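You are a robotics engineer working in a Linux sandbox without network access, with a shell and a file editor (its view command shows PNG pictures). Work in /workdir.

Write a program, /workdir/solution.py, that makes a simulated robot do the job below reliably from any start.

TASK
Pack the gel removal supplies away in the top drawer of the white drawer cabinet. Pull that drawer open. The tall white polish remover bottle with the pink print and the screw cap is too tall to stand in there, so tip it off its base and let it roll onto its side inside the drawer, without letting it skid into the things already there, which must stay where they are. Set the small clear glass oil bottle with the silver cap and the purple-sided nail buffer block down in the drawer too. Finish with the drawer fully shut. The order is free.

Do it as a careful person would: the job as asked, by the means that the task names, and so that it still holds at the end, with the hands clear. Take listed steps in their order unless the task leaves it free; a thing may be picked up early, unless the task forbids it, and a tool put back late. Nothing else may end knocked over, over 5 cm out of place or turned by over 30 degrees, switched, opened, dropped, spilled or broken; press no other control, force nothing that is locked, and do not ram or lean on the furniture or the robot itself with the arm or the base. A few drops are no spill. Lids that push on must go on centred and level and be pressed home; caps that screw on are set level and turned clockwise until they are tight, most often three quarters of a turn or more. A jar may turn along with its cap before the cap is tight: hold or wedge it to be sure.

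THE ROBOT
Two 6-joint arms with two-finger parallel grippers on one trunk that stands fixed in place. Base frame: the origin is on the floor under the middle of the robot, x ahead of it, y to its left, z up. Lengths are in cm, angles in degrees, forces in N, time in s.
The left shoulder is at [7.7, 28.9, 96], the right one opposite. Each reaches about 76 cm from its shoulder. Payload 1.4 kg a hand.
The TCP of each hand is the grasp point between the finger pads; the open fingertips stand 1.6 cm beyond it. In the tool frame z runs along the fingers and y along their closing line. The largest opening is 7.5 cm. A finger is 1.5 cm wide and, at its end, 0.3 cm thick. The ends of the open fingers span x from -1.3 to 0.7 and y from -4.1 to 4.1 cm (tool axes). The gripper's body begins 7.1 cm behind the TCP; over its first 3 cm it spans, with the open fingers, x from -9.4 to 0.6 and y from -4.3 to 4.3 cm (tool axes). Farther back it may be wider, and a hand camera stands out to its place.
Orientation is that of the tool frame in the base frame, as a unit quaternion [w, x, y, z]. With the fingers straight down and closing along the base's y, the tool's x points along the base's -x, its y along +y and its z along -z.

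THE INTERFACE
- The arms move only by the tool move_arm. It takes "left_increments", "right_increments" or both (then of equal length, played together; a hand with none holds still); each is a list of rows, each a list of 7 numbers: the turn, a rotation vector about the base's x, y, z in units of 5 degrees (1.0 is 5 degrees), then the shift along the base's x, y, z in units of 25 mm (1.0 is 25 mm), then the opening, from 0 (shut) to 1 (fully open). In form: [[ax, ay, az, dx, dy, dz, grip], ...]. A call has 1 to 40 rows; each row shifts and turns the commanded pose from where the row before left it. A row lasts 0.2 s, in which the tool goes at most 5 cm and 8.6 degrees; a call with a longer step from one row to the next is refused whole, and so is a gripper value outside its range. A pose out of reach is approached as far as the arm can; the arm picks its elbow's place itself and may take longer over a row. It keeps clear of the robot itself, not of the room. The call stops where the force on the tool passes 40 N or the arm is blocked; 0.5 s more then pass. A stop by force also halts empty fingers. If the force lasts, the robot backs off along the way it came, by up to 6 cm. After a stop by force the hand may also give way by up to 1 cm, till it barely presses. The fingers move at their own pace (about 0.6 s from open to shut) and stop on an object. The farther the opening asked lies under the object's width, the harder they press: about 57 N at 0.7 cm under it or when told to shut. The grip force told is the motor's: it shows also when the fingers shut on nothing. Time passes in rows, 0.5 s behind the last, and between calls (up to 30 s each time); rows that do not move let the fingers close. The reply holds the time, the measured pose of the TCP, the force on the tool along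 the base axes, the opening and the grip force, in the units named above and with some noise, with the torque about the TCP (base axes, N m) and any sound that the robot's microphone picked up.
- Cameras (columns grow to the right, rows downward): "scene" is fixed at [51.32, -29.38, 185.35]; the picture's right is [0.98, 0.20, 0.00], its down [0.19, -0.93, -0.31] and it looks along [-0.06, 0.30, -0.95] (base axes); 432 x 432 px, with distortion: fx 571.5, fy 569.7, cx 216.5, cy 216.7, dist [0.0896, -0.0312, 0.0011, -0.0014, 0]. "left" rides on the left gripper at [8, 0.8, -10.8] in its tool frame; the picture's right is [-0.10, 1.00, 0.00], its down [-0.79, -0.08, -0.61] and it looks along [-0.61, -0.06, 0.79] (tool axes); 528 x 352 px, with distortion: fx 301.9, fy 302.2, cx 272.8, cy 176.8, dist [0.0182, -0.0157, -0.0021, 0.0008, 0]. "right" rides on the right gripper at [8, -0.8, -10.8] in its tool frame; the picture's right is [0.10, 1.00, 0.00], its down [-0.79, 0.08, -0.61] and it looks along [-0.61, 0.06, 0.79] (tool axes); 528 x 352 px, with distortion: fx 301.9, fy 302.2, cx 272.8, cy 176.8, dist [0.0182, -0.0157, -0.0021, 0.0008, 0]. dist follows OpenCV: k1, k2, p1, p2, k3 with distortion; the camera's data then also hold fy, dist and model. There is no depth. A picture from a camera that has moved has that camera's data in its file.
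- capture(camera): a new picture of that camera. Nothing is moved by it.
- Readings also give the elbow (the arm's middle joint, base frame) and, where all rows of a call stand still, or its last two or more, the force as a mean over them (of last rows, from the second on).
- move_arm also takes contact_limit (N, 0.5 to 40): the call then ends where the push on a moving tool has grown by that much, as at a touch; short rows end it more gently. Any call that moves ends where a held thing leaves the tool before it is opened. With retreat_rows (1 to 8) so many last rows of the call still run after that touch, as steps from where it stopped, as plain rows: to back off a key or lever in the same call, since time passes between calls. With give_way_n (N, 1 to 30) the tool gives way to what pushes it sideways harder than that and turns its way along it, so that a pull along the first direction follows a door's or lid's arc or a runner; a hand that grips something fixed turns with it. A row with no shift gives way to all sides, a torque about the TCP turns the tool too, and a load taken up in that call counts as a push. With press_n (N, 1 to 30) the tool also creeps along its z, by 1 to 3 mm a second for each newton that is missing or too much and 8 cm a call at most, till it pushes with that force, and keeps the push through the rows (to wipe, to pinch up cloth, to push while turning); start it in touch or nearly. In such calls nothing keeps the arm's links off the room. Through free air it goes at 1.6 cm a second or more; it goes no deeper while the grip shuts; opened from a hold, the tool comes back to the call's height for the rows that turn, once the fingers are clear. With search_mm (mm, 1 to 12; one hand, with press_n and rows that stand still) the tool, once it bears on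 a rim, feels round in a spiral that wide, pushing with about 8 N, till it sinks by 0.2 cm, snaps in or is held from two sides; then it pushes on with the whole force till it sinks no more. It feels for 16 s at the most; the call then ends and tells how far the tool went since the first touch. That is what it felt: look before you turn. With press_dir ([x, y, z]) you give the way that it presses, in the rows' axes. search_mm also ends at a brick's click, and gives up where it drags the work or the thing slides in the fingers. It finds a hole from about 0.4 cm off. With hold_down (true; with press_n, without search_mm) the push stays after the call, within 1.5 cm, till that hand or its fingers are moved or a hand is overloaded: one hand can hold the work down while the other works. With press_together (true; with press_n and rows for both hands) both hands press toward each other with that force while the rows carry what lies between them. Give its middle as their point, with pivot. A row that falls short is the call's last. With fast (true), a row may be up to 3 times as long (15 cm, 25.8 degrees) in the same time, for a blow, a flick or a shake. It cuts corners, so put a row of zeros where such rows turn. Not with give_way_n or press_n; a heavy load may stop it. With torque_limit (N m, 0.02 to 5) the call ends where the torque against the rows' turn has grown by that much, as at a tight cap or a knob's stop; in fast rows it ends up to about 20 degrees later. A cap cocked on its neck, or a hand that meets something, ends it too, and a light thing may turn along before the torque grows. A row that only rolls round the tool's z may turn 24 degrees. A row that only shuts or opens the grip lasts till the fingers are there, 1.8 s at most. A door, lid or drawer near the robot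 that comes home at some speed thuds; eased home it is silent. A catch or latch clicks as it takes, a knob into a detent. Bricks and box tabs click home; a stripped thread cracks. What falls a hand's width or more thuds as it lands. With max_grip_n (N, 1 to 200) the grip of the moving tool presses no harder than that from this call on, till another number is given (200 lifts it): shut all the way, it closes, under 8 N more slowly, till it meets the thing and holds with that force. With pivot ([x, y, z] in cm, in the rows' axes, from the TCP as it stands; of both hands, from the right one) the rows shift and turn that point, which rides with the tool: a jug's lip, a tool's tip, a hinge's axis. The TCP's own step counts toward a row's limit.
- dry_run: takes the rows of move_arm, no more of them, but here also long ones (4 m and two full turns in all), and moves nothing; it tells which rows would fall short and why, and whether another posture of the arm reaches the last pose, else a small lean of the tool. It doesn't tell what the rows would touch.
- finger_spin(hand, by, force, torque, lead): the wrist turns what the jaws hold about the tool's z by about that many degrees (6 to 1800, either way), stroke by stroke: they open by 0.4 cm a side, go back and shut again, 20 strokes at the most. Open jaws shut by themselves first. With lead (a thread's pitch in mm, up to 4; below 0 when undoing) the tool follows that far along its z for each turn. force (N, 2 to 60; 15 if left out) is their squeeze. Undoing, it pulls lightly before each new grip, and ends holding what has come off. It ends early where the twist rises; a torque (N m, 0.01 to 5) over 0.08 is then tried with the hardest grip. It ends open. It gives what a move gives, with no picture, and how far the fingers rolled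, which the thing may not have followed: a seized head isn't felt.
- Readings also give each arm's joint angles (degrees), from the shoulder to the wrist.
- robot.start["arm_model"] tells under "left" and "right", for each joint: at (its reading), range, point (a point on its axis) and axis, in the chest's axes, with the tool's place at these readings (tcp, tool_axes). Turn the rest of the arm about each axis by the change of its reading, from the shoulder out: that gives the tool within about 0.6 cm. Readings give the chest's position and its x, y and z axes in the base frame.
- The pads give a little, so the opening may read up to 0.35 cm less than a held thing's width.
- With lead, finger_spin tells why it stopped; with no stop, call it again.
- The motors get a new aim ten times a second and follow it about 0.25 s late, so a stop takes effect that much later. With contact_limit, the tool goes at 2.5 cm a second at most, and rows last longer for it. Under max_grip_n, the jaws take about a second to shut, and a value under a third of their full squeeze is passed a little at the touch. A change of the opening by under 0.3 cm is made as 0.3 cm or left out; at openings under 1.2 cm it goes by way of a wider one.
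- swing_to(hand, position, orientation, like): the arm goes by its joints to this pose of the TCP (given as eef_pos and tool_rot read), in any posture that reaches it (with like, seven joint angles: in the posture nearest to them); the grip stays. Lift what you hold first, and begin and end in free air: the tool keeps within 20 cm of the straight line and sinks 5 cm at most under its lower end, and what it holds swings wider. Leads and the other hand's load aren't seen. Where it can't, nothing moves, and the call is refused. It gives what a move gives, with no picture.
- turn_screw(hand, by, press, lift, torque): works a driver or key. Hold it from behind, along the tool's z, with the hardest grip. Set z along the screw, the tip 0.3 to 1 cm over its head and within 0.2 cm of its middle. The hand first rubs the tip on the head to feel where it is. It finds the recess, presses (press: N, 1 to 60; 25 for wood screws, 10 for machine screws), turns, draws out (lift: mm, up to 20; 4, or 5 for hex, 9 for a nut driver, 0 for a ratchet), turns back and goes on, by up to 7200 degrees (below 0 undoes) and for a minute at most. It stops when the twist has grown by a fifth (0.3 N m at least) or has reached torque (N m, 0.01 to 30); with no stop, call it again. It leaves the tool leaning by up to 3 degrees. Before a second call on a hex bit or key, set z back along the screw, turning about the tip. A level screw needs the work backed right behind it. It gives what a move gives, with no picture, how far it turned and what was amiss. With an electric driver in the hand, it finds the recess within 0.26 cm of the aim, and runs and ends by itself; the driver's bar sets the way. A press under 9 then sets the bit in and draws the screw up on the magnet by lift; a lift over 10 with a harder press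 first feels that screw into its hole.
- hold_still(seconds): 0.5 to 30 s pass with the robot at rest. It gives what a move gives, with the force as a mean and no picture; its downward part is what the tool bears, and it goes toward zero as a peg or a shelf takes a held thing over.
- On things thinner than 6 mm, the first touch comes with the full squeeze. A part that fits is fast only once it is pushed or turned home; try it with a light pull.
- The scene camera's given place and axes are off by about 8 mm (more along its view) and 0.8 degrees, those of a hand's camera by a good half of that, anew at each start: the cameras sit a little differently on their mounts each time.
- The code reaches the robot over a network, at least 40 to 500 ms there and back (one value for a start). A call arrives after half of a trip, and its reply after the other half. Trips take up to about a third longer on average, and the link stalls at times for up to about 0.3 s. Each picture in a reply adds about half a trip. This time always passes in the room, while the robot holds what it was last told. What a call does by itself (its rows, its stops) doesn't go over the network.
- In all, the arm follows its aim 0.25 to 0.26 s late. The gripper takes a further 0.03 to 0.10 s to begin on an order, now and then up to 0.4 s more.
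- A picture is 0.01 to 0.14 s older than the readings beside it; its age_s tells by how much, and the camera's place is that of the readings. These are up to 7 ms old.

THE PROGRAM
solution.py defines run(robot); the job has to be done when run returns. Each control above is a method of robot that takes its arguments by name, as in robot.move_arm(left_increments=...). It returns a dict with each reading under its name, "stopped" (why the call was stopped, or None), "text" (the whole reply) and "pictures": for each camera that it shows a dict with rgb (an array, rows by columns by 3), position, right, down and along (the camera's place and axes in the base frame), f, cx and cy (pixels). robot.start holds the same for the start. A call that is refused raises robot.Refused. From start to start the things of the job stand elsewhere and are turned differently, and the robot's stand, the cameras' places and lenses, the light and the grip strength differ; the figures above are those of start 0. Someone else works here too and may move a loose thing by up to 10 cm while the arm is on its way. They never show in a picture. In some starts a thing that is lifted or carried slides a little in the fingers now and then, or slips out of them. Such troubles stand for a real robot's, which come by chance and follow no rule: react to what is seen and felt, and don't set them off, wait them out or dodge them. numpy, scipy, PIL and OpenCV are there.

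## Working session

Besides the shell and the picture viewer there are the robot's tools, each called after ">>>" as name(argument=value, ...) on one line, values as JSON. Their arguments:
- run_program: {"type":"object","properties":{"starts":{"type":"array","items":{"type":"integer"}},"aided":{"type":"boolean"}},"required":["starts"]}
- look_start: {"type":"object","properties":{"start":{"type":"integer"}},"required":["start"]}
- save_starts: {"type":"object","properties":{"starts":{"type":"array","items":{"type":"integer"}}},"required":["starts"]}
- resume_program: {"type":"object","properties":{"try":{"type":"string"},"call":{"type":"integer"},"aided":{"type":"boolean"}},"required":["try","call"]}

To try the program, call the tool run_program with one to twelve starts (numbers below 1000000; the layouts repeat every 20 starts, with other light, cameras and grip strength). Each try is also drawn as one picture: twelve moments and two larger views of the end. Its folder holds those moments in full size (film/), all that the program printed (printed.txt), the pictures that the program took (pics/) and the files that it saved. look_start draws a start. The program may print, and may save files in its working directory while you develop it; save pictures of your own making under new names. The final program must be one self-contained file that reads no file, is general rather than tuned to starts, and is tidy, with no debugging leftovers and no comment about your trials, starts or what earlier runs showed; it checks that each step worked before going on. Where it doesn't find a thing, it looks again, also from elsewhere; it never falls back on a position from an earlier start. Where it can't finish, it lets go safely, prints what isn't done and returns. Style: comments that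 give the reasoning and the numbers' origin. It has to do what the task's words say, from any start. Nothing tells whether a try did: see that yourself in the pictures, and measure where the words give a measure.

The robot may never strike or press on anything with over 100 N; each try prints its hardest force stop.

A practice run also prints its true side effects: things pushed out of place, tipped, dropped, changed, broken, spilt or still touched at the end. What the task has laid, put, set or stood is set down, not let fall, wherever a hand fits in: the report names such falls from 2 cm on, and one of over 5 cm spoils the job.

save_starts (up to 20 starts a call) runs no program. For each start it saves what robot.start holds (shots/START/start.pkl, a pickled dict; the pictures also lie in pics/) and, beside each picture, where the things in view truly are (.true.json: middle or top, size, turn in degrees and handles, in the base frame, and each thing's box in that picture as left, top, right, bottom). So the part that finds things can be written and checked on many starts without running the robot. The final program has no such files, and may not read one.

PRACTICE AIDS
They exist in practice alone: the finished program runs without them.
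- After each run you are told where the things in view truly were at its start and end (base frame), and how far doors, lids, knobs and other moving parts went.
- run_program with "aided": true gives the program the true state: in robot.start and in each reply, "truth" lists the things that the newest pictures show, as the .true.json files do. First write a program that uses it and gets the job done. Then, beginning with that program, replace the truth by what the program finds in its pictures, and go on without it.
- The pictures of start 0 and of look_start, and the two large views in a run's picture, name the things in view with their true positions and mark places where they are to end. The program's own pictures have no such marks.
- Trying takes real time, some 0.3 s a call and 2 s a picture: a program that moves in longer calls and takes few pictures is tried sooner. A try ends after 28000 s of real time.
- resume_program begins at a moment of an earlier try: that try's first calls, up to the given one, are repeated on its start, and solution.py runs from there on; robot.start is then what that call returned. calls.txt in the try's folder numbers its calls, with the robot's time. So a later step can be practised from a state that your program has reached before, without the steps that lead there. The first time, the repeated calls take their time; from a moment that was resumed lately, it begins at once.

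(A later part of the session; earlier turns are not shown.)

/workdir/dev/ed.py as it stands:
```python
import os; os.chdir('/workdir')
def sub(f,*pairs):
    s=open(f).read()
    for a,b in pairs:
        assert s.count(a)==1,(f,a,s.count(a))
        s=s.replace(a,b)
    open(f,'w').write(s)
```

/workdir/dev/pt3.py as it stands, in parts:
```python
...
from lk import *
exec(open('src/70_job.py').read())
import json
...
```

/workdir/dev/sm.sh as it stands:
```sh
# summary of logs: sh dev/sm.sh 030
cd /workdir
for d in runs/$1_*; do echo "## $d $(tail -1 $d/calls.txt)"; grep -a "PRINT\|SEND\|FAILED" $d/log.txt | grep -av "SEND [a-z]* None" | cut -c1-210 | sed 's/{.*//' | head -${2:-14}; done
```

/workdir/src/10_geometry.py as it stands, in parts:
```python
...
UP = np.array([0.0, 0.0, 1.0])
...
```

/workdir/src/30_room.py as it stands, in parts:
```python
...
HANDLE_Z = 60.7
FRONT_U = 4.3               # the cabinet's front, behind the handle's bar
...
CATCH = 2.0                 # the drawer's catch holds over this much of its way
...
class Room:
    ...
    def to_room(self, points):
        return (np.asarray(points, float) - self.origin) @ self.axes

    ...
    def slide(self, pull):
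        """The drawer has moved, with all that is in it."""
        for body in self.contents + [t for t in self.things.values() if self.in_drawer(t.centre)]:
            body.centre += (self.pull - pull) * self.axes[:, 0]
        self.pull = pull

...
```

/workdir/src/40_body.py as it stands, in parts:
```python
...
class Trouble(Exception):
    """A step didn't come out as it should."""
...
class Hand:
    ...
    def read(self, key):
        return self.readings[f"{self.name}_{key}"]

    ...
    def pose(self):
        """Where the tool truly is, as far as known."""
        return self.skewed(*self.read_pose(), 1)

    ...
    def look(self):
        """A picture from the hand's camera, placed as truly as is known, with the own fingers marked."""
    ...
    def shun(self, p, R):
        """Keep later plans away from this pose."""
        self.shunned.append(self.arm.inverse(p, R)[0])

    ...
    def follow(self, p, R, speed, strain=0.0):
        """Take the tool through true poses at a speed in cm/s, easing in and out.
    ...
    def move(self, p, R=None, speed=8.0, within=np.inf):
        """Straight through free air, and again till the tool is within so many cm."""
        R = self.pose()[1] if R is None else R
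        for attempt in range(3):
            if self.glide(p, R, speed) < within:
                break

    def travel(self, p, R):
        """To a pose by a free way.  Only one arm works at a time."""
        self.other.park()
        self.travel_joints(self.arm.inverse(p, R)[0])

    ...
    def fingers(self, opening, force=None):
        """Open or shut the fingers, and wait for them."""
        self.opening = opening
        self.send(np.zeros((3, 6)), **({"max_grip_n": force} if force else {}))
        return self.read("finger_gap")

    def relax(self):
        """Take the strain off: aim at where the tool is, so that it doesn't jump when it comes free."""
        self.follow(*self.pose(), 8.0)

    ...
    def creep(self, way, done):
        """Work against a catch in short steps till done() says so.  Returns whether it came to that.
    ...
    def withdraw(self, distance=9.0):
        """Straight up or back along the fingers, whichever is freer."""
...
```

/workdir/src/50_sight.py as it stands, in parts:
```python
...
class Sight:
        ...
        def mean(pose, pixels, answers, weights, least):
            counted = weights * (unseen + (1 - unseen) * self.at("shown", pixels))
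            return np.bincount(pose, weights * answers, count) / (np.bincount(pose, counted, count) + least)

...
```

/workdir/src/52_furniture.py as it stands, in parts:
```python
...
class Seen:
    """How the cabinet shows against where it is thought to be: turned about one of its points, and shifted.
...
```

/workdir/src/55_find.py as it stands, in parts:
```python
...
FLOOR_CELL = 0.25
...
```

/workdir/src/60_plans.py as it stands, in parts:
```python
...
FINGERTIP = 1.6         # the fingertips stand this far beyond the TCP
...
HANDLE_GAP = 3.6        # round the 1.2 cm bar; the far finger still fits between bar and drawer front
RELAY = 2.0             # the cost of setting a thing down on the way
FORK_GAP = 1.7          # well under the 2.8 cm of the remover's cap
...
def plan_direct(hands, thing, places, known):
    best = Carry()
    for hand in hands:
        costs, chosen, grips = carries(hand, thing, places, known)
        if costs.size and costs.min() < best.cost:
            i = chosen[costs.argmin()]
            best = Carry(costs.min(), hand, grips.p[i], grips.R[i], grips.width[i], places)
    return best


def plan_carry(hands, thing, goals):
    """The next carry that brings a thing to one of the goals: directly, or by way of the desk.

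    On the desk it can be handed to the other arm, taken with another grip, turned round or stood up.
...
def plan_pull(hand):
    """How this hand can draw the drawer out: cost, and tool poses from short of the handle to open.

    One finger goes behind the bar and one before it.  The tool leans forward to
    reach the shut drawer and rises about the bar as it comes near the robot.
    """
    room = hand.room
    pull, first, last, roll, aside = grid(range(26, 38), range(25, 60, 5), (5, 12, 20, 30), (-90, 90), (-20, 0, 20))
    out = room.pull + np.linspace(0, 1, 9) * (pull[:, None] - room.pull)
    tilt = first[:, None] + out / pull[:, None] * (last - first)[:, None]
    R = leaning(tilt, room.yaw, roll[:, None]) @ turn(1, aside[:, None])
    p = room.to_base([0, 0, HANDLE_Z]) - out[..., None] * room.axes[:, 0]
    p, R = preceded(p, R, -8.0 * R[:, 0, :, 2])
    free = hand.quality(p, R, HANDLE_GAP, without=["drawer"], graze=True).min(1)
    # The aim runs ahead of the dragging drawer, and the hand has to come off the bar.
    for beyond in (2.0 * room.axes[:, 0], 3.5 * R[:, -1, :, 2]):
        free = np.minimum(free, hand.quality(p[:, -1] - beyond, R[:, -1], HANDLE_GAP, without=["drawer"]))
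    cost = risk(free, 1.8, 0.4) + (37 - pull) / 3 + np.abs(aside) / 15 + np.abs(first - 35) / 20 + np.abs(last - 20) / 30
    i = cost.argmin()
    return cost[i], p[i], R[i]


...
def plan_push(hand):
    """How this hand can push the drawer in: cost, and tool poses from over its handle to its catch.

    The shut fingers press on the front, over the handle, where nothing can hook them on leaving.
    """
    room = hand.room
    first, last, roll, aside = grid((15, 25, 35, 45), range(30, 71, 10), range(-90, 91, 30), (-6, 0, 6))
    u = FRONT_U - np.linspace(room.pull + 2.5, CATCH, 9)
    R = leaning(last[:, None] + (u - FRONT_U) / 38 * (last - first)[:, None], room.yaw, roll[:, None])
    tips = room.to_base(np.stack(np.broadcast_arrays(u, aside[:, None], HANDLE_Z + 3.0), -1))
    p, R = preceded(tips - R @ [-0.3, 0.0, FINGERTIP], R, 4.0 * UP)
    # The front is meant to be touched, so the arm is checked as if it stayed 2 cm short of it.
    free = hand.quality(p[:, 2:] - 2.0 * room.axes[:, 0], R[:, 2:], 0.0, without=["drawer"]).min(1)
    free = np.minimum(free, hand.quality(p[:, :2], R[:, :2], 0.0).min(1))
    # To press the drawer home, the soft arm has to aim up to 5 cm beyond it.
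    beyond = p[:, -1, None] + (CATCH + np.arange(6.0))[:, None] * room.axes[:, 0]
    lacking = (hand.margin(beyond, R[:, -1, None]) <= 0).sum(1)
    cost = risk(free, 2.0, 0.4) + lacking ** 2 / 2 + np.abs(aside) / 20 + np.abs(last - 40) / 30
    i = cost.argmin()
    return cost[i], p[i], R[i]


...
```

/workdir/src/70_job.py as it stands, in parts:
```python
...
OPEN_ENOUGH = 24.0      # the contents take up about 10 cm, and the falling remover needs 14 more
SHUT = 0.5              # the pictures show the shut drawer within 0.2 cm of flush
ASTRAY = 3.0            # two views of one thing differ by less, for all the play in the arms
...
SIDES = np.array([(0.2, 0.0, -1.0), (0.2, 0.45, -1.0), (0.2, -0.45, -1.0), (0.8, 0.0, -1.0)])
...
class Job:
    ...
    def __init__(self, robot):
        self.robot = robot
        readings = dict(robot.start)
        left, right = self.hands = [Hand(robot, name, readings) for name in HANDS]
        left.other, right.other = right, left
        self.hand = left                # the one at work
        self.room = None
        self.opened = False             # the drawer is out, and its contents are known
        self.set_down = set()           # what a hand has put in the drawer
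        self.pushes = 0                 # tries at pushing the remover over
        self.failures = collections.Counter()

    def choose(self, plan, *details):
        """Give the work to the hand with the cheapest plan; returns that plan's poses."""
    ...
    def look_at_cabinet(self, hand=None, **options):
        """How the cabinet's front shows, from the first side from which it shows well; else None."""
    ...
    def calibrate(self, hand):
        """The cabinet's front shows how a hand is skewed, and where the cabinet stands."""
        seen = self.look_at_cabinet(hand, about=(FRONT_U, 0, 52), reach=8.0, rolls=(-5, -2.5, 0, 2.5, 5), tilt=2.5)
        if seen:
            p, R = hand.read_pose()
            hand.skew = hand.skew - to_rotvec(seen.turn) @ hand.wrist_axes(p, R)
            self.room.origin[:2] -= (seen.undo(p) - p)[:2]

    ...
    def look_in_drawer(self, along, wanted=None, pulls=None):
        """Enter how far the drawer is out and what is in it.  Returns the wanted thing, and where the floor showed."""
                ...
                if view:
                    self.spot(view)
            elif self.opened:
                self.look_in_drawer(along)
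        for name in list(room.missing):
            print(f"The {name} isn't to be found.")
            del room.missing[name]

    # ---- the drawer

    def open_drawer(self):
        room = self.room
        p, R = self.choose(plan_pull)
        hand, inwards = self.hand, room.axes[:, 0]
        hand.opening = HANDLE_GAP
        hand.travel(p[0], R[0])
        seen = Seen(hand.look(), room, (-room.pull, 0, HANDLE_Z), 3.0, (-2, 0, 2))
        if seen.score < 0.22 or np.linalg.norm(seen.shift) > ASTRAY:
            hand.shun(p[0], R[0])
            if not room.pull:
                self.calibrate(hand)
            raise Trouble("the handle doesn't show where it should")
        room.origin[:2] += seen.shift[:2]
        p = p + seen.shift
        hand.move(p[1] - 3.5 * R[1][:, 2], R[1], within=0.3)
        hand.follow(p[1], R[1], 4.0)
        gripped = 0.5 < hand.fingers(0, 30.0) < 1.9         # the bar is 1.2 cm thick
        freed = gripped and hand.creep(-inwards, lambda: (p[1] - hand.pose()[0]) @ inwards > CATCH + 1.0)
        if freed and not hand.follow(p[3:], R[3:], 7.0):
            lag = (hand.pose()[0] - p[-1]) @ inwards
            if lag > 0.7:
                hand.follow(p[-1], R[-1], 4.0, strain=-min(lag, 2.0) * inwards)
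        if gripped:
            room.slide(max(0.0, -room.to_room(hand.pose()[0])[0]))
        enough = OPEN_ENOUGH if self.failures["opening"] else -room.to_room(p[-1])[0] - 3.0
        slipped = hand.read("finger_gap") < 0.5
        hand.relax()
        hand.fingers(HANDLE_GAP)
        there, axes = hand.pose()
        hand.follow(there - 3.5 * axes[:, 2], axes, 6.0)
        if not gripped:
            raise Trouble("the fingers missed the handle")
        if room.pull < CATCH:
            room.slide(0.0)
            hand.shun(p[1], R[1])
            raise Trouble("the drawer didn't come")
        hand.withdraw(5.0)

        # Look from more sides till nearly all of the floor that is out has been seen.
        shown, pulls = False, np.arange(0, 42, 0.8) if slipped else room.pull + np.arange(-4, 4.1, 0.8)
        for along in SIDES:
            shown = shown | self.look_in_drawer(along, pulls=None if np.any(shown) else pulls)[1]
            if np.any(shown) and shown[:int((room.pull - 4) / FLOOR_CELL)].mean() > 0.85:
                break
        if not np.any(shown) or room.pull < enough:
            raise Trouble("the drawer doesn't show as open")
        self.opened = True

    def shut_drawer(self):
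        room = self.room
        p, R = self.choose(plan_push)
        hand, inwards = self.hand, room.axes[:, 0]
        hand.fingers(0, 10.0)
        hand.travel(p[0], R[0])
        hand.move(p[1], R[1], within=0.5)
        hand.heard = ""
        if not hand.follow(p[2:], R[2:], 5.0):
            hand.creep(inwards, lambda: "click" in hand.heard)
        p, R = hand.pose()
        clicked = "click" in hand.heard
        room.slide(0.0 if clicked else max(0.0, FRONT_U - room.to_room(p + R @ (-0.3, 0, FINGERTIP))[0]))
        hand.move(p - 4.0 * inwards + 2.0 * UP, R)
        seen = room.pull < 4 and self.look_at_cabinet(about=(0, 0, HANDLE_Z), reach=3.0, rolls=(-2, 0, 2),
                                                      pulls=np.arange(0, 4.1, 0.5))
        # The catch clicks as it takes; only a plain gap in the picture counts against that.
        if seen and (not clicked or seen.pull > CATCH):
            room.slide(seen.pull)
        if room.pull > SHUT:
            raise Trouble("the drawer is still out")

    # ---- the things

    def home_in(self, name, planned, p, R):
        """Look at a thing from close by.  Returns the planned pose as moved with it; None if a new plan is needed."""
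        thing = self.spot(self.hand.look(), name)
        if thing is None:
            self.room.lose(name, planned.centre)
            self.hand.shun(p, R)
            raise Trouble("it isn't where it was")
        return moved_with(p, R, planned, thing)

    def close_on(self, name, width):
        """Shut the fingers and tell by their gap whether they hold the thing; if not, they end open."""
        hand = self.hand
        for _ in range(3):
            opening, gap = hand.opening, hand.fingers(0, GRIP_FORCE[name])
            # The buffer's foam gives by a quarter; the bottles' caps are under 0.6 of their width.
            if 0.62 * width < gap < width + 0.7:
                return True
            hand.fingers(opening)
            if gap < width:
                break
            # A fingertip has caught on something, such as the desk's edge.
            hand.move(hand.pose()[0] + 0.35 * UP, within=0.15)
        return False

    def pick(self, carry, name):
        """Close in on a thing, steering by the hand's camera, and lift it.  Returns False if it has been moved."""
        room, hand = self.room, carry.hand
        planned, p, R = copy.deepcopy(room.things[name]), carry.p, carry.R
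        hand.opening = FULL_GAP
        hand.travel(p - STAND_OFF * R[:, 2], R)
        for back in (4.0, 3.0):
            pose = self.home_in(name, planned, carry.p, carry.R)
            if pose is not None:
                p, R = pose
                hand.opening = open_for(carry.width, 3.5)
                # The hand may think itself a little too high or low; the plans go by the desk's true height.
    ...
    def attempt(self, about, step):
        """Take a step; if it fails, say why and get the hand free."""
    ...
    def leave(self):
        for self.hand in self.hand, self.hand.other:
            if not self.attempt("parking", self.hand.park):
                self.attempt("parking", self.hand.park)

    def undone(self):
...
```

```bash
cd /workdir; python - <<'EOF'
import sys,re; sys.path.insert(0,'dev')
from ed import sub
s=open('src/70_job.py').read()
a=s.index('    # ---- the drawer\n'); b=s.index('    # ---- the things\n')
new='''    # ---- the drawer

    def grip_handle(self, p, R):
        hand = self.hand
        hand.move(p - HANDLE_CLEAR * R[:, 2], R, within=0.3)
        hand.follow(p, R, 4.0)
        if not 0.5 < hand.fingers(0, 30.0) < 1.9:       # the bar is 1.2 cm thick
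            self.leave_handle()
            raise Trouble("the fingers missed the handle")

    def leave_handle(self):
        """Let go and back off.  Returns the pose at which the fingers opened."""
        hand = self.hand
        hand.relax()
        hand.fingers(HANDLE_GAP)
        p, R = hand.pose()
        hand.follow(p - HANDLE_CLEAR * R[:, 2], R, 6.0)
        return p, R

    def open_drawer(self):
        room = self.room
        p, R = self.choose(plan_pull)
        hand, inwards = self.hand, room.axes[:, 0]
        hand.opening = HANDLE_GAP
        hand.travel(p[0], R[0])
        seen = Seen(hand.look(), room, (-room.pull, 0, HANDLE_Z), 3.0, (-2, 0, 2))
        if seen.score < 0.22 or np.linalg.norm(seen.shift) > ASTRAY:
            hand.shun(p[0], R[0])
            if not room.pull:
                self.calibrate(hand)
            raise Trouble("the handle doesn't show where it should")
        room.origin[:2] += seen.shift[:2]
        p = p + seen.shift
        self.grip_handle(p[1], R[1])
        freed = hand.creep(-inwards, lambda: (p[1] - hand.pose()[0]) @ inwards > CATCH + 1.0)
        if freed and not hand.follow(p[3:], R[3:], 7.0):
            lag = (hand.pose()[0] - p[-1]) @ inwards
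            if lag > 0.7:
                hand.follow(p[-1], R[-1], 4.0, strain=-min(lag, 2.0) * inwards)
        slipped = hand.read("finger_gap") < 0.5
        there, axes = self.leave_handle()
        out = -room.to_room(there)[0]
        if out < CATCH:
            hand.shun(p[1], R[1])
            raise Trouble("the drawer didn't come")
        room.slide(out)
        hand.withdraw(5.0)
        # The way back ends short of the catch, with the tool as it was turned for the shut drawer.
        back = [i for i in range(len(p) - 1, 2, -1) if (p[i] - there) @ inwards > 2.0]
        self.way_back = None if slipped else (hand, np.r_[[there], p[back + [2]]], np.r_[[axes], R[back + [1]]])

        # Look from more sides till nearly all of the floor that is out has been seen.
        shown, pulls = False, np.arange(0, 42, 0.8) if slipped else room.pull + np.arange(-4, 4.1, 0.8)
        for along in SIDES:
            shown = shown | self.look_in_drawer(along, pulls=None if np.any(shown) else pulls)[1]
            if np.any(shown) and shown[:int((room.pull - 4) / FLOOR_CELL)].mean() > 0.85:
                break
        if not np.any(shown) or room.pull < (OPEN_ENOUGH if self.failures["opening"] else -room.to_room(p[-1])[0] - 3):
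            raise Trouble("the drawer doesn't show as open")
        self.opened = True

    def guide_in(self):
        """Take the drawer back by its handle, the way it came.  Returns how far out the hand has left it."""
        hand, p, R = self.way_back
        self.hand, self.way_back, hand.opening = hand, None, HANDLE_GAP
        hand.travel(p[0] - (HANDLE_CLEAR + 1.5) * R[0][:, 2], R[0])
        self.grip_handle(p[0], R[0])
        if not hand.follow(p[1:], R[1:], 6.0):
            hand.creep(self.room.axes[:, 0], lambda: "click" in hand.heard)
        return -self.room.to_room(self.leave_handle()[0])[0]

    def push_in(self):
        """Push the drawer in by its front.  Returns how far out the hand has left it."""
        p, R = self.choose(plan_push)
        hand, inwards = self.hand, self.room.axes[:, 0]
        hand.fingers(0, 10.0)
        hand.travel(p[0], R[0])
        hand.move(p[1], R[1], within=0.5)
        if not hand.follow(p[2:], R[2:], 5.0):
            hand.creep(inwards, lambda: "click" in hand.heard)
        p, R = hand.pose()
        hand.follow(p - 4.0 * inwards + 2.0 * UP, R, 8.0)
        return FRONT_U - self.room.to_room(p + R @ (-0.3, 0, FINGERTIP))[0]

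    def shut_drawer(self):
        """The catch snaps a loose drawer home and jolts what is in it, so the handle is held if it can be."""
        room = self.room
        for hand in self.hands:
            hand.heard = ""
        out = self.guide_in() if self.way_back else self.push_in()
        clicked = "click" in self.hand.heard
        room.slide(0.0 if clicked else max(0.0, out))
        self.hand.withdraw(5.0)
        seen = room.pull < 4 and self.look_at_cabinet(about=(0, 0, HANDLE_Z), reach=3.0, rolls=(-2, 0, 2),
                                                      pulls=np.arange(0, 4.1, 0.5))
        # The catch clicks as it takes; only a plain gap in the picture counts against that.
        if seen and (not clicked or seen.pull > CATCH):
            room.slide(seen.pull)
        if room.pull > SHUT:
            raise Trouble("the drawer is still out")

'''
open('src/70_job.py','w').write(s[:a]+new+s[b:])
sub('src/70_job.py',
('''        self.set_down = set() ''','''        self.way_back = None            # the hand that drew it out, and its poses from there to the catch
        self.set_down = set() '''),
('''        for self.hand in self.hand, self.hand.other:
            if not self.attempt("parking", self.hand.park):
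                self.attempt("parking", self.hand.park)
''','''        for hand in self.hand, self.hand.other:
            self.hand = hand
            if not self.attempt("parking", hand.park):
                self.attempt("parking", hand.park)
'''))
sub('src/60_plans.py',
('RELAY = 2.0 ','HANDLE_CLEAR = 3.5      # drawn back by this much, the fingertips are clear of the bar\nRELAY = 2.0 '),
('3.5 * R[:, -1, :, 2]','HANDLE_CLEAR * R[:, -1, :, 2]'),
('''    # To press the drawer home, the soft arm has to aim up to 5 cm beyond it.
    beyond = p[:, -1, None] + (CATCH + np.arange(6.0))[:, None] * room.axes[:, 0]
''','''    # To press the drawer home, the soft arm has to aim some cm beyond it.
    beyond = p[:, -1, None] + (CATCH + np.arange(4.0))[:, None] * room.axes[:, 0]
'''))
sub('src/55_find.py',('    return best\n\n\n\n\n','    return best\n\n\n'))
EOF
sh b.sh dev/trace.py
```

```text
(no output)
```

>>> run_program(starts=[29,36,55,63,71,60], aided=true)

```text
start 29: the program ran to its end; ended at 428 s after 148 calls; force stops 0; side effects: none; picture: runs/034_start29/film.png
truly, at the start (base frame, cm): top drawer middle [83.5, -8.0, 58.9], slid to 0.0 (shut 0.0, open 41.5); polish remover bottle middle [38.9, 45.2, 82.6], turned -96.0 degrees; cuticle oil bottle middle [48.0, 47.5, 78.6], turned -90.0 degrees; nail buffer middle [44.0, 29.0, 76.6], turned 145.0 degrees; lid middle [38.9, 45.2, 88.7], turned -96.0 degrees; oil brush cap middle [48.0, 47.5, 80.2], turned -90.0 degrees
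truly, at the end (base frame, cm): top drawer middle [83.4, -8.0, 58.9], slid to 0.04 (shut 0.0, open 41.5); cuticle oil bottle middle [86.5, -8.5, 59.1], turned -135.0 degrees; nail buffer middle [93.0, -14.0, 57.2], turned -103.0 degrees; lint-free wipe middle [66.9, 36.1, 76.1], its own corners [[64.2, 39.9, 76.1], [63.6, 33.9, 76.2], [69.5, 32.4, 76.1], [70.1, 38.4, 76.2]], 100% lying open; lint-free wipe middle [68.5, 44.8, 76.1], its own corners [[64.7, 47.4, 76.1], [66.1, 41.5, 76.1], [72.2, 42.2, 76.1], [70.8, 48.0, 76.1]], 100% lying open
truly, parts that move: top drawer slides from 0 (shut) to 415 (open) mm: 0 at the start, 0 to 350.6 on the way, 0.4 at the end; second drawer slides from 0 (shut) to 415 (open) mm: 0 at the start, 0 to 0 on the way, 0 at the end; sanding bit turns from 0 (shut) to 360 (open) degrees: 0 at the start, 0 to 0 on the way, 0 at the end; third drawer slides from 0 (shut) to 415 (open) mm: 0 at the start, 0 to 0 on the way, 0 at the end; fourth drawer slides from 0 (shut) to 415 (open) mm: 0 at the start, 0 to 0 on the way, 0 at the end
All three things are in the drawer, and it is shut.

start 36: the program ran to its end; ended at 287 s after 109 calls; force stops 0; side effects: none; picture: runs/034_start36/film.png
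truly, at the start (base frame, cm): top drawer middle [83.5, -8.0, 58.9], slid to 0.0 (shut 0.0, open 41.5); polish remover bottle middle [52.9, 22.1, 82.6], turned -143.0 degrees; cuticle oil bottle middle [48.0, 35.6, 78.6], turned -90.0 degrees; nail buffer middle [44.4, 27.8, 76.6], turned 87.0 degrees; lid middle [52.9, 22.1, 88.7], turned -143.0 degrees; oil brush cap middle [48.0, 35.6, 80.2], turned -90.0 degrees
truly, at the end (base frame, cm): top drawer middle [83.5, -8.0, 58.9], slid to 0.0 (shut 0.0, open 41.5); cuticle oil bottle middle [92.3, -8.0, 59.1], turned -134.0 degrees; lint-free wipe middle [66.9, 36.1, 76.1], its own corners [[64.2, 39.9, 76.1], [63.6, 33.9, 76.2], [69.5, 32.4, 76.1], [70.1, 38.4, 76.2]], 100% lying open; lint-free wipe middle [68.5, 44.8, 76.1], its own corners [[64.7, 47.4, 76.1], [66.1, 41.5, 76.1], [72.2, 42.2, 76.1], [70.8, 48.0, 76.1]], 100% lying open
truly, parts that move: top drawer slides from 0 (shut) to 415 (open) mm: 0 at the start, 0 to 365.2 on the way, 0 at the end; second drawer slides from 0 (shut) to 415 (open) mm: 0 at the start, 0 to 0 on the way, 0 at the end; third drawer slides from 0 (shut) to 415 (open) mm: 0 at the start, 0 to 0 on the way, 0 at the end; fourth drawer slides from 0 (shut) to 415 (open) mm: 0 at the start, 0 to 0 on the way, 0 at the end; sanding bit turns from 0 (shut) to 360 (open) degrees: 0 at the start, 0 to 0 on the way, 0 at the end
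All three things are in the drawer, and it is shut.

start 55: the program ran to its end; ended at 353 s after 139 calls; force stops 0; side effects: none; picture: runs/034_start55/film.png
truly, at the start (base frame, cm): top drawer middle [68.2, 42.8, 58.9], slid to 0.0 (shut 0.0, open 41.5); polish remover bottle middle [37.6, 64.0, 78.4], turned -92.0 degrees; cuticle oil bottle middle [4.1, 56.7, 78.6], turned -45.0 degrees; nail buffer middle [11.7, 53.1, 76.6], turned 94.0 degrees; desk towel middle [36.3, 55.5, 76.3], its own corners [[28.6, 56.3, 76.1], [28.8, 55.7, 76.3], [29.0, 55.9, 76.5], [29.0, 56.6, 76.6]], 27% lying open; lint-free wipe middle [25.3, 62.2, 76.1], its own corners [[20.8, 63.0, 76.1], [24.5, 58.3, 76.2], [29.7, 61.4, 76.1], [26.0, 66.1, 76.2]], 100% lying open; oil brush cap middle [4.1, 56.7, 80.2], turned -45.0 degrees; lid middle [43.7, 63.8, 78.4], turned -92.0 degrees; lint-free wipe middle [20.3, 69.5, 76.1], its own corners [[15.8, 68.7, 76.1], [20.9, 65.5, 76.1], [24.8, 70.2, 76.1], [19.6, 73.4, 76.1]], 100% lying open
truly, at the end (base frame, cm): top drawer middle [68.2, 42.8, 58.9], slid to 0.0 (shut 0.0, open 41.5); desk towel middle [36.3, 55.5, 76.3], its own corners [[28.6, 56.3, 76.1], [28.8, 55.7, 76.3], [29.0, 55.9, 76.5], [29.0, 56.6, 76.6]], 27% lying open; lint-free wipe middle [25.3, 62.2, 76.1], its own corners [[20.8, 63.0, 76.1], [24.5, 58.3, 76.2], [29.7, 61.4, 76.1], [26.0, 66.1, 76.2]], 100% lying open; handpiece rest middle [39.9, 71.9, 76.9], turned -49.0 degrees; nail drill handpiece middle [39.8, 71.9, 77.6], turned -51.0 degrees; lint-free wipe middle [20.3, 69.5, 76.1], its own corners [[15.8, 68.7, 76.1], [20.9, 65.5, 76.1], [24.8, 70.2, 76.1], [19.6, 73.4, 76.1]], 100% lying open
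truly, parts that move: top drawer slides from 0 (shut) to 415 (open) mm: 0 at the start, 0 to 353.3 on the way, 0 at the end; second drawer slides from 0 (shut) to 415 (open) mm: 0 at the start, 0 to 0 on the way, 0 at the end; third drawer slides from 0 (shut) to 415 (open) mm: 0 at the start, 0 to 0 on the way, 0 at the end; fourth drawer slides from 0 (shut) to 415 (open) mm: 0 at the start, 0 to 0 on the way, 0 at the end; speed dial turns from 0 (shut) to 270 (open) degrees: 0 at the start, 0 to 0 on the way, 0 at the end; sanding bit turns from 0 (shut) to 360 (open) degrees: -26.4 at the start, -26.9 to -26.4 on the way, -26.9 at the end; cleanser pump slides from 0 (shut) to 12 (open) mm: -0 at the start, -0 to -0 on the way, -0 at the end
oil bottle: it has been moved
oil bottle: it has been moved
All three things are in the drawer, and it is shut.

start 63: the program ran to its end; ended at 375 s after 139 calls; force stops 0; side effects: none; picture: runs/034_start63/film.png
truly, at the start (base frame, cm): top drawer middle [78.5, -8.0, 58.9], slid to 0.0 (shut 0.0, open 41.5); polish remover bottle middle [49.9, 44.3, 82.6], turned -180.0 degrees; cuticle oil bottle middle [43.0, 44.6, 78.6], turned -90.0 degrees; nail buffer middle [43.4, 23.7, 76.6], turned 135.0 degrees; lid middle [49.9, 44.3, 88.7], turned -180.0 degrees; oil brush cap middle [43.0, 44.6, 80.2], turned -90.0 degrees; desk towel middle [64.9, 24.1, 76.3], its own corners [[59.6, 29.6, 76.1], [59.4, 29.1, 76.3], [59.6, 29.0, 76.5], [60.0, 29.5, 76.6]], 28% lying open; lint-free wipe middle [61.9, 36.1, 76.1], its own corners [[59.2, 39.9, 76.1], [58.6, 33.9, 76.2], [64.5, 32.4, 76.1], [65.1, 38.4, 76.2]], 100% lying open; lint-free wipe middle [63.5, 44.8, 76.1], its own corners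 [[59.7, 47.4, 76.1], [61.1, 41.5, 76.1], [67.2, 42.2, 76.1], [65.8, 48.0, 76.1]], 100% lying open
truly, at the end (base frame, cm): top drawer middle [78.5, -8.0, 58.9], slid to 0.01 (shut 0.0, open 41.5); cuticle oil bottle middle [86.1, -13.1, 59.1], turned 29.0 degrees; lint-free wipe middle [61.9, 36.1, 76.1], its own corners [[59.2, 39.9, 76.1], [58.6, 33.9, 76.2], [64.5, 32.4, 76.1], [65.1, 38.4, 76.2]], 100% lying open; lint-free wipe middle [63.5, 44.8, 76.1], its own corners [[59.7, 47.4, 76.1], [61.1, 41.5, 76.1], [67.2, 42.2, 76.1], [65.8, 48.0, 76.1]], 100% lying open; desk towel middle [64.9, 24.1, 76.3], its own corners [[59.6, 29.6, 76.1], [59.4, 29.1, 76.3], [59.6, 29.0, 76.5], [60.0, 29.5, 76.6]], 28% lying open; swatch tray middle [68.0, 60.5, 76.4], turned -90.0 degrees; sanding bit middle [71.3, 32.5, 77.6], turned to 0.0 degrees (shut 0.0, open 360.0)
truly, parts that move: top drawer slides from 0 (shut) to 415 (open) mm: 0 at the start, 0 to 312.8 on the way, 0.1 at the end; second drawer slides from 0 (shut) to 415 (open) mm: 0 at the start, 0 to 0 on the way, 0 at the end; sanding bit turns from 0 (shut) to 360 (open) degrees: 0 at the start, 0 to 0 on the way, 0 at the end; third drawer slides from 0 (shut) to 415 (open) mm: 0 at the start, 0 to 0 on the way, 0 at the end; fourth drawer slides from 0 (shut) to 415 (open) mm: 0 at the start, 0 to 0 on the way, 0 at the end
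nail buffer: it isn't where it was
All three things are in the drawer, and it is shut.

start 71: the program ran to its end; ended at 414 s after 154 calls; force stops 0; side effects: none; picture: runs/034_start71/film.png
truly, at the start (base frame, cm): top drawer middle [88.5, -28.0, 58.9], slid to 0.0 (shut 0.0, open 41.5); polish remover bottle middle [56.7, 19.3, 82.6], turned -99.0 degrees; cuticle oil bottle middle [53.0, 31.3, 78.6], turned -90.0 degrees; nail buffer middle [45.0, 17.7, 76.6], turned 174.0 degrees; lid middle [56.7, 19.3, 88.7], turned -99.0 degrees; oil brush cap middle [53.0, 31.3, 80.2], turned -90.0 degrees
truly, at the end (base frame, cm): top drawer middle [88.4, -28.0, 58.9], slid to 0.01 (shut 0.0, open 41.5); cuticle oil bottle middle [97.5, -34.0, 59.1], turned -178.0 degrees
truly, parts that move: top drawer slides from 0 (shut) to 415 (open) mm: 0 at the start, 0 to 361.2 on the way, 0.1 at the end; second drawer slides from 0 (shut) to 415 (open) mm: 0 at the start, 0 to 0 on the way, 0 at the end; third drawer slides from 0 (shut) to 415 (open) mm: 0 at the start, 0 to 0 on the way, 0 at the end; fourth drawer slides from 0 (shut) to 415 (open) mm: 0 at the start, 0 to 0 on the way, 0 at the end; sanding bit turns from 0 (shut) to 360 (open) degrees: 0 at the start, 0 to 0 on the way, 0 at the end
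shutting: the right arm was stopped: out of reach
All three things are in the drawer, and it is shut.

start 60: the program ran to its end; ended at 405 s after 150 calls; force stops 0; side effects: none; picture: runs/034_start60/film.png
truly, at the start (base frame, cm): top drawer middle [83.5, -18.0, 58.9], slid to 0.0 (shut 0.0, open 41.5); polish remover bottle middle [56.3, 26.4, 82.6], turned 173.0 degrees; cuticle oil bottle middle [48.0, 26.7, 78.6], turned -90.0 degrees; nail buffer middle [43.4, 18.3, 76.6], turned -159.0 degrees; oil brush cap middle [48.0, 26.7, 80.2], turned -90.0 degrees; lid middle [56.3, 26.4, 88.7], turned 173.0 degrees
truly, at the end (base frame, cm): top drawer middle [83.4, -18.0, 58.9], slid to 0.01 (shut 0.0, open 41.5); cuticle oil bottle middle [97.1, -24.4, 59.1], turned 92.0 degrees; lint-free wipe middle [68.5, 34.8, 76.1], its own corners [[64.7, 37.4, 76.1], [66.2, 31.5, 76.1], [72.2, 32.1, 76.1], [70.8, 38.0, 76.1]], 100% lying open; lint-free wipe middle [66.9, 26.1, 76.1], its own corners [[64.2, 29.9, 76.1], [63.6, 23.9, 76.2], [69.5, 22.4, 76.1], [70.1, 28.4, 76.2]], 100% lying open; swatch stick middle [70.5, 50.3, 76.5], turned 86.0 degrees
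truly, parts that move: top drawer slides from 0 (shut) to 415 (open) mm: 0 at the start, 0 to 363.6 on the way, 0.1 at the end; second drawer slides from 0 (shut) to 415 (open) mm: 0 at the start, 0 to 0 on the way, 0 at the end; third drawer slides from 0 (shut) to 415 (open) mm: 0 at the start, 0 to 0 on the way, 0 at the end; fourth drawer slides from 0 (shut) to 415 (open) mm: 0 at the start, 0 to 0 on the way, 0 at the end; sanding bit turns from 0 (shut) to 360 (open) degrees: 0 at the start, 0 to 0 on the way, 0 at the end
nail buffer: it has been moved
All three things are in the drawer, and it is shut.
```

```bash
cd /workdir && ls runs | tail -10 && python dev/chk.py 034 && sh dev/sm.sh 034
```

```text
033_start40
033_start46
033_start51
033_start58
034_start29
034_start36
034_start55
034_start60
034_start63
034_start71
034_start29 moved [0. 0. 0.] pol [30.5 10.1] t90 cut [22.5 -0.5] t0 nai [29. -6.] t0 ang 5
034_start36 moved [0. 0. 0.] pol [30.1  7.7] t90 cut [28.3  0. ] t0 nai [22.2  1.4] t0 ang -10
034_start55 moved [0. 0. 0.] pol [30.   6.7] t90 cut [33.7 -3.5] t0 nai [25.6 -6. ] t0 ang -14
034_start60 moved [0. 0. 0.] pol [30.7  3.9] t90 cut [33.1 -6.4] t0 nai [25.7 -6. ] t0 ang -12
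034_start63 moved [0. 0. 0.] pol [28.9 10.6] t90 cut [27.1 -5.1] t0 nai [22.3  1.1] t0 ang 4
034_start71 moved [0. 0. 0.] pol [32.2  9.9] t90 cut [28.5 -6. ] t0 nai [23.8  1.6] t0 ang -14
## runs/034_start29 148 428.2 s move_arm
428 PRINT All three things are in the drawer, and it is shut.
## runs/034_start36 109 286.9 s move_arm
287 PRINT All three things are in the drawer, and it is shut.
## runs/034_start55 139 353.0 s move_arm
253 PRINT oil bottle: it has been moved
255 == FAILED oil bottle cpu 1 pull 35.5 
266 PRINT oil bottle: it has been moved
268 == FAILED oil bottle cpu 1 pull 35.5 
353 PRINT All three things are in the drawer, and it is shut.
## runs/034_start60 150 404.9 s move_arm
160 PRINT nail buffer: it has been moved
162 == FAILED nail buffer cpu 2 pull 36.3 
405 PRINT All three things are in the drawer, and it is shut.
## runs/034_start63 139 374.9 s move_arm
176 PRINT nail buffer: it isn't where it was
180 == FAILED nail buffer cpu 3 pull 31.4 
375 PRINT All three things are in the drawer, and it is shut.
## runs/034_start71 154 413.7 s move_arm
376   SEND right out of reach ["right hand out of reach, approached as far as the arm can: row 25 (row 25: the arm would meet the robot's body; short by 0.4 cm and 1.0 degrees)"] at [-38.6   -0.52  65.52]
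376 PRINT shutting: the right arm was stopped: out of reach
378 == FAILED shutting cpu 0 pull 35.8 
414 PRINT All three things are in the drawer, and it is shut.
```

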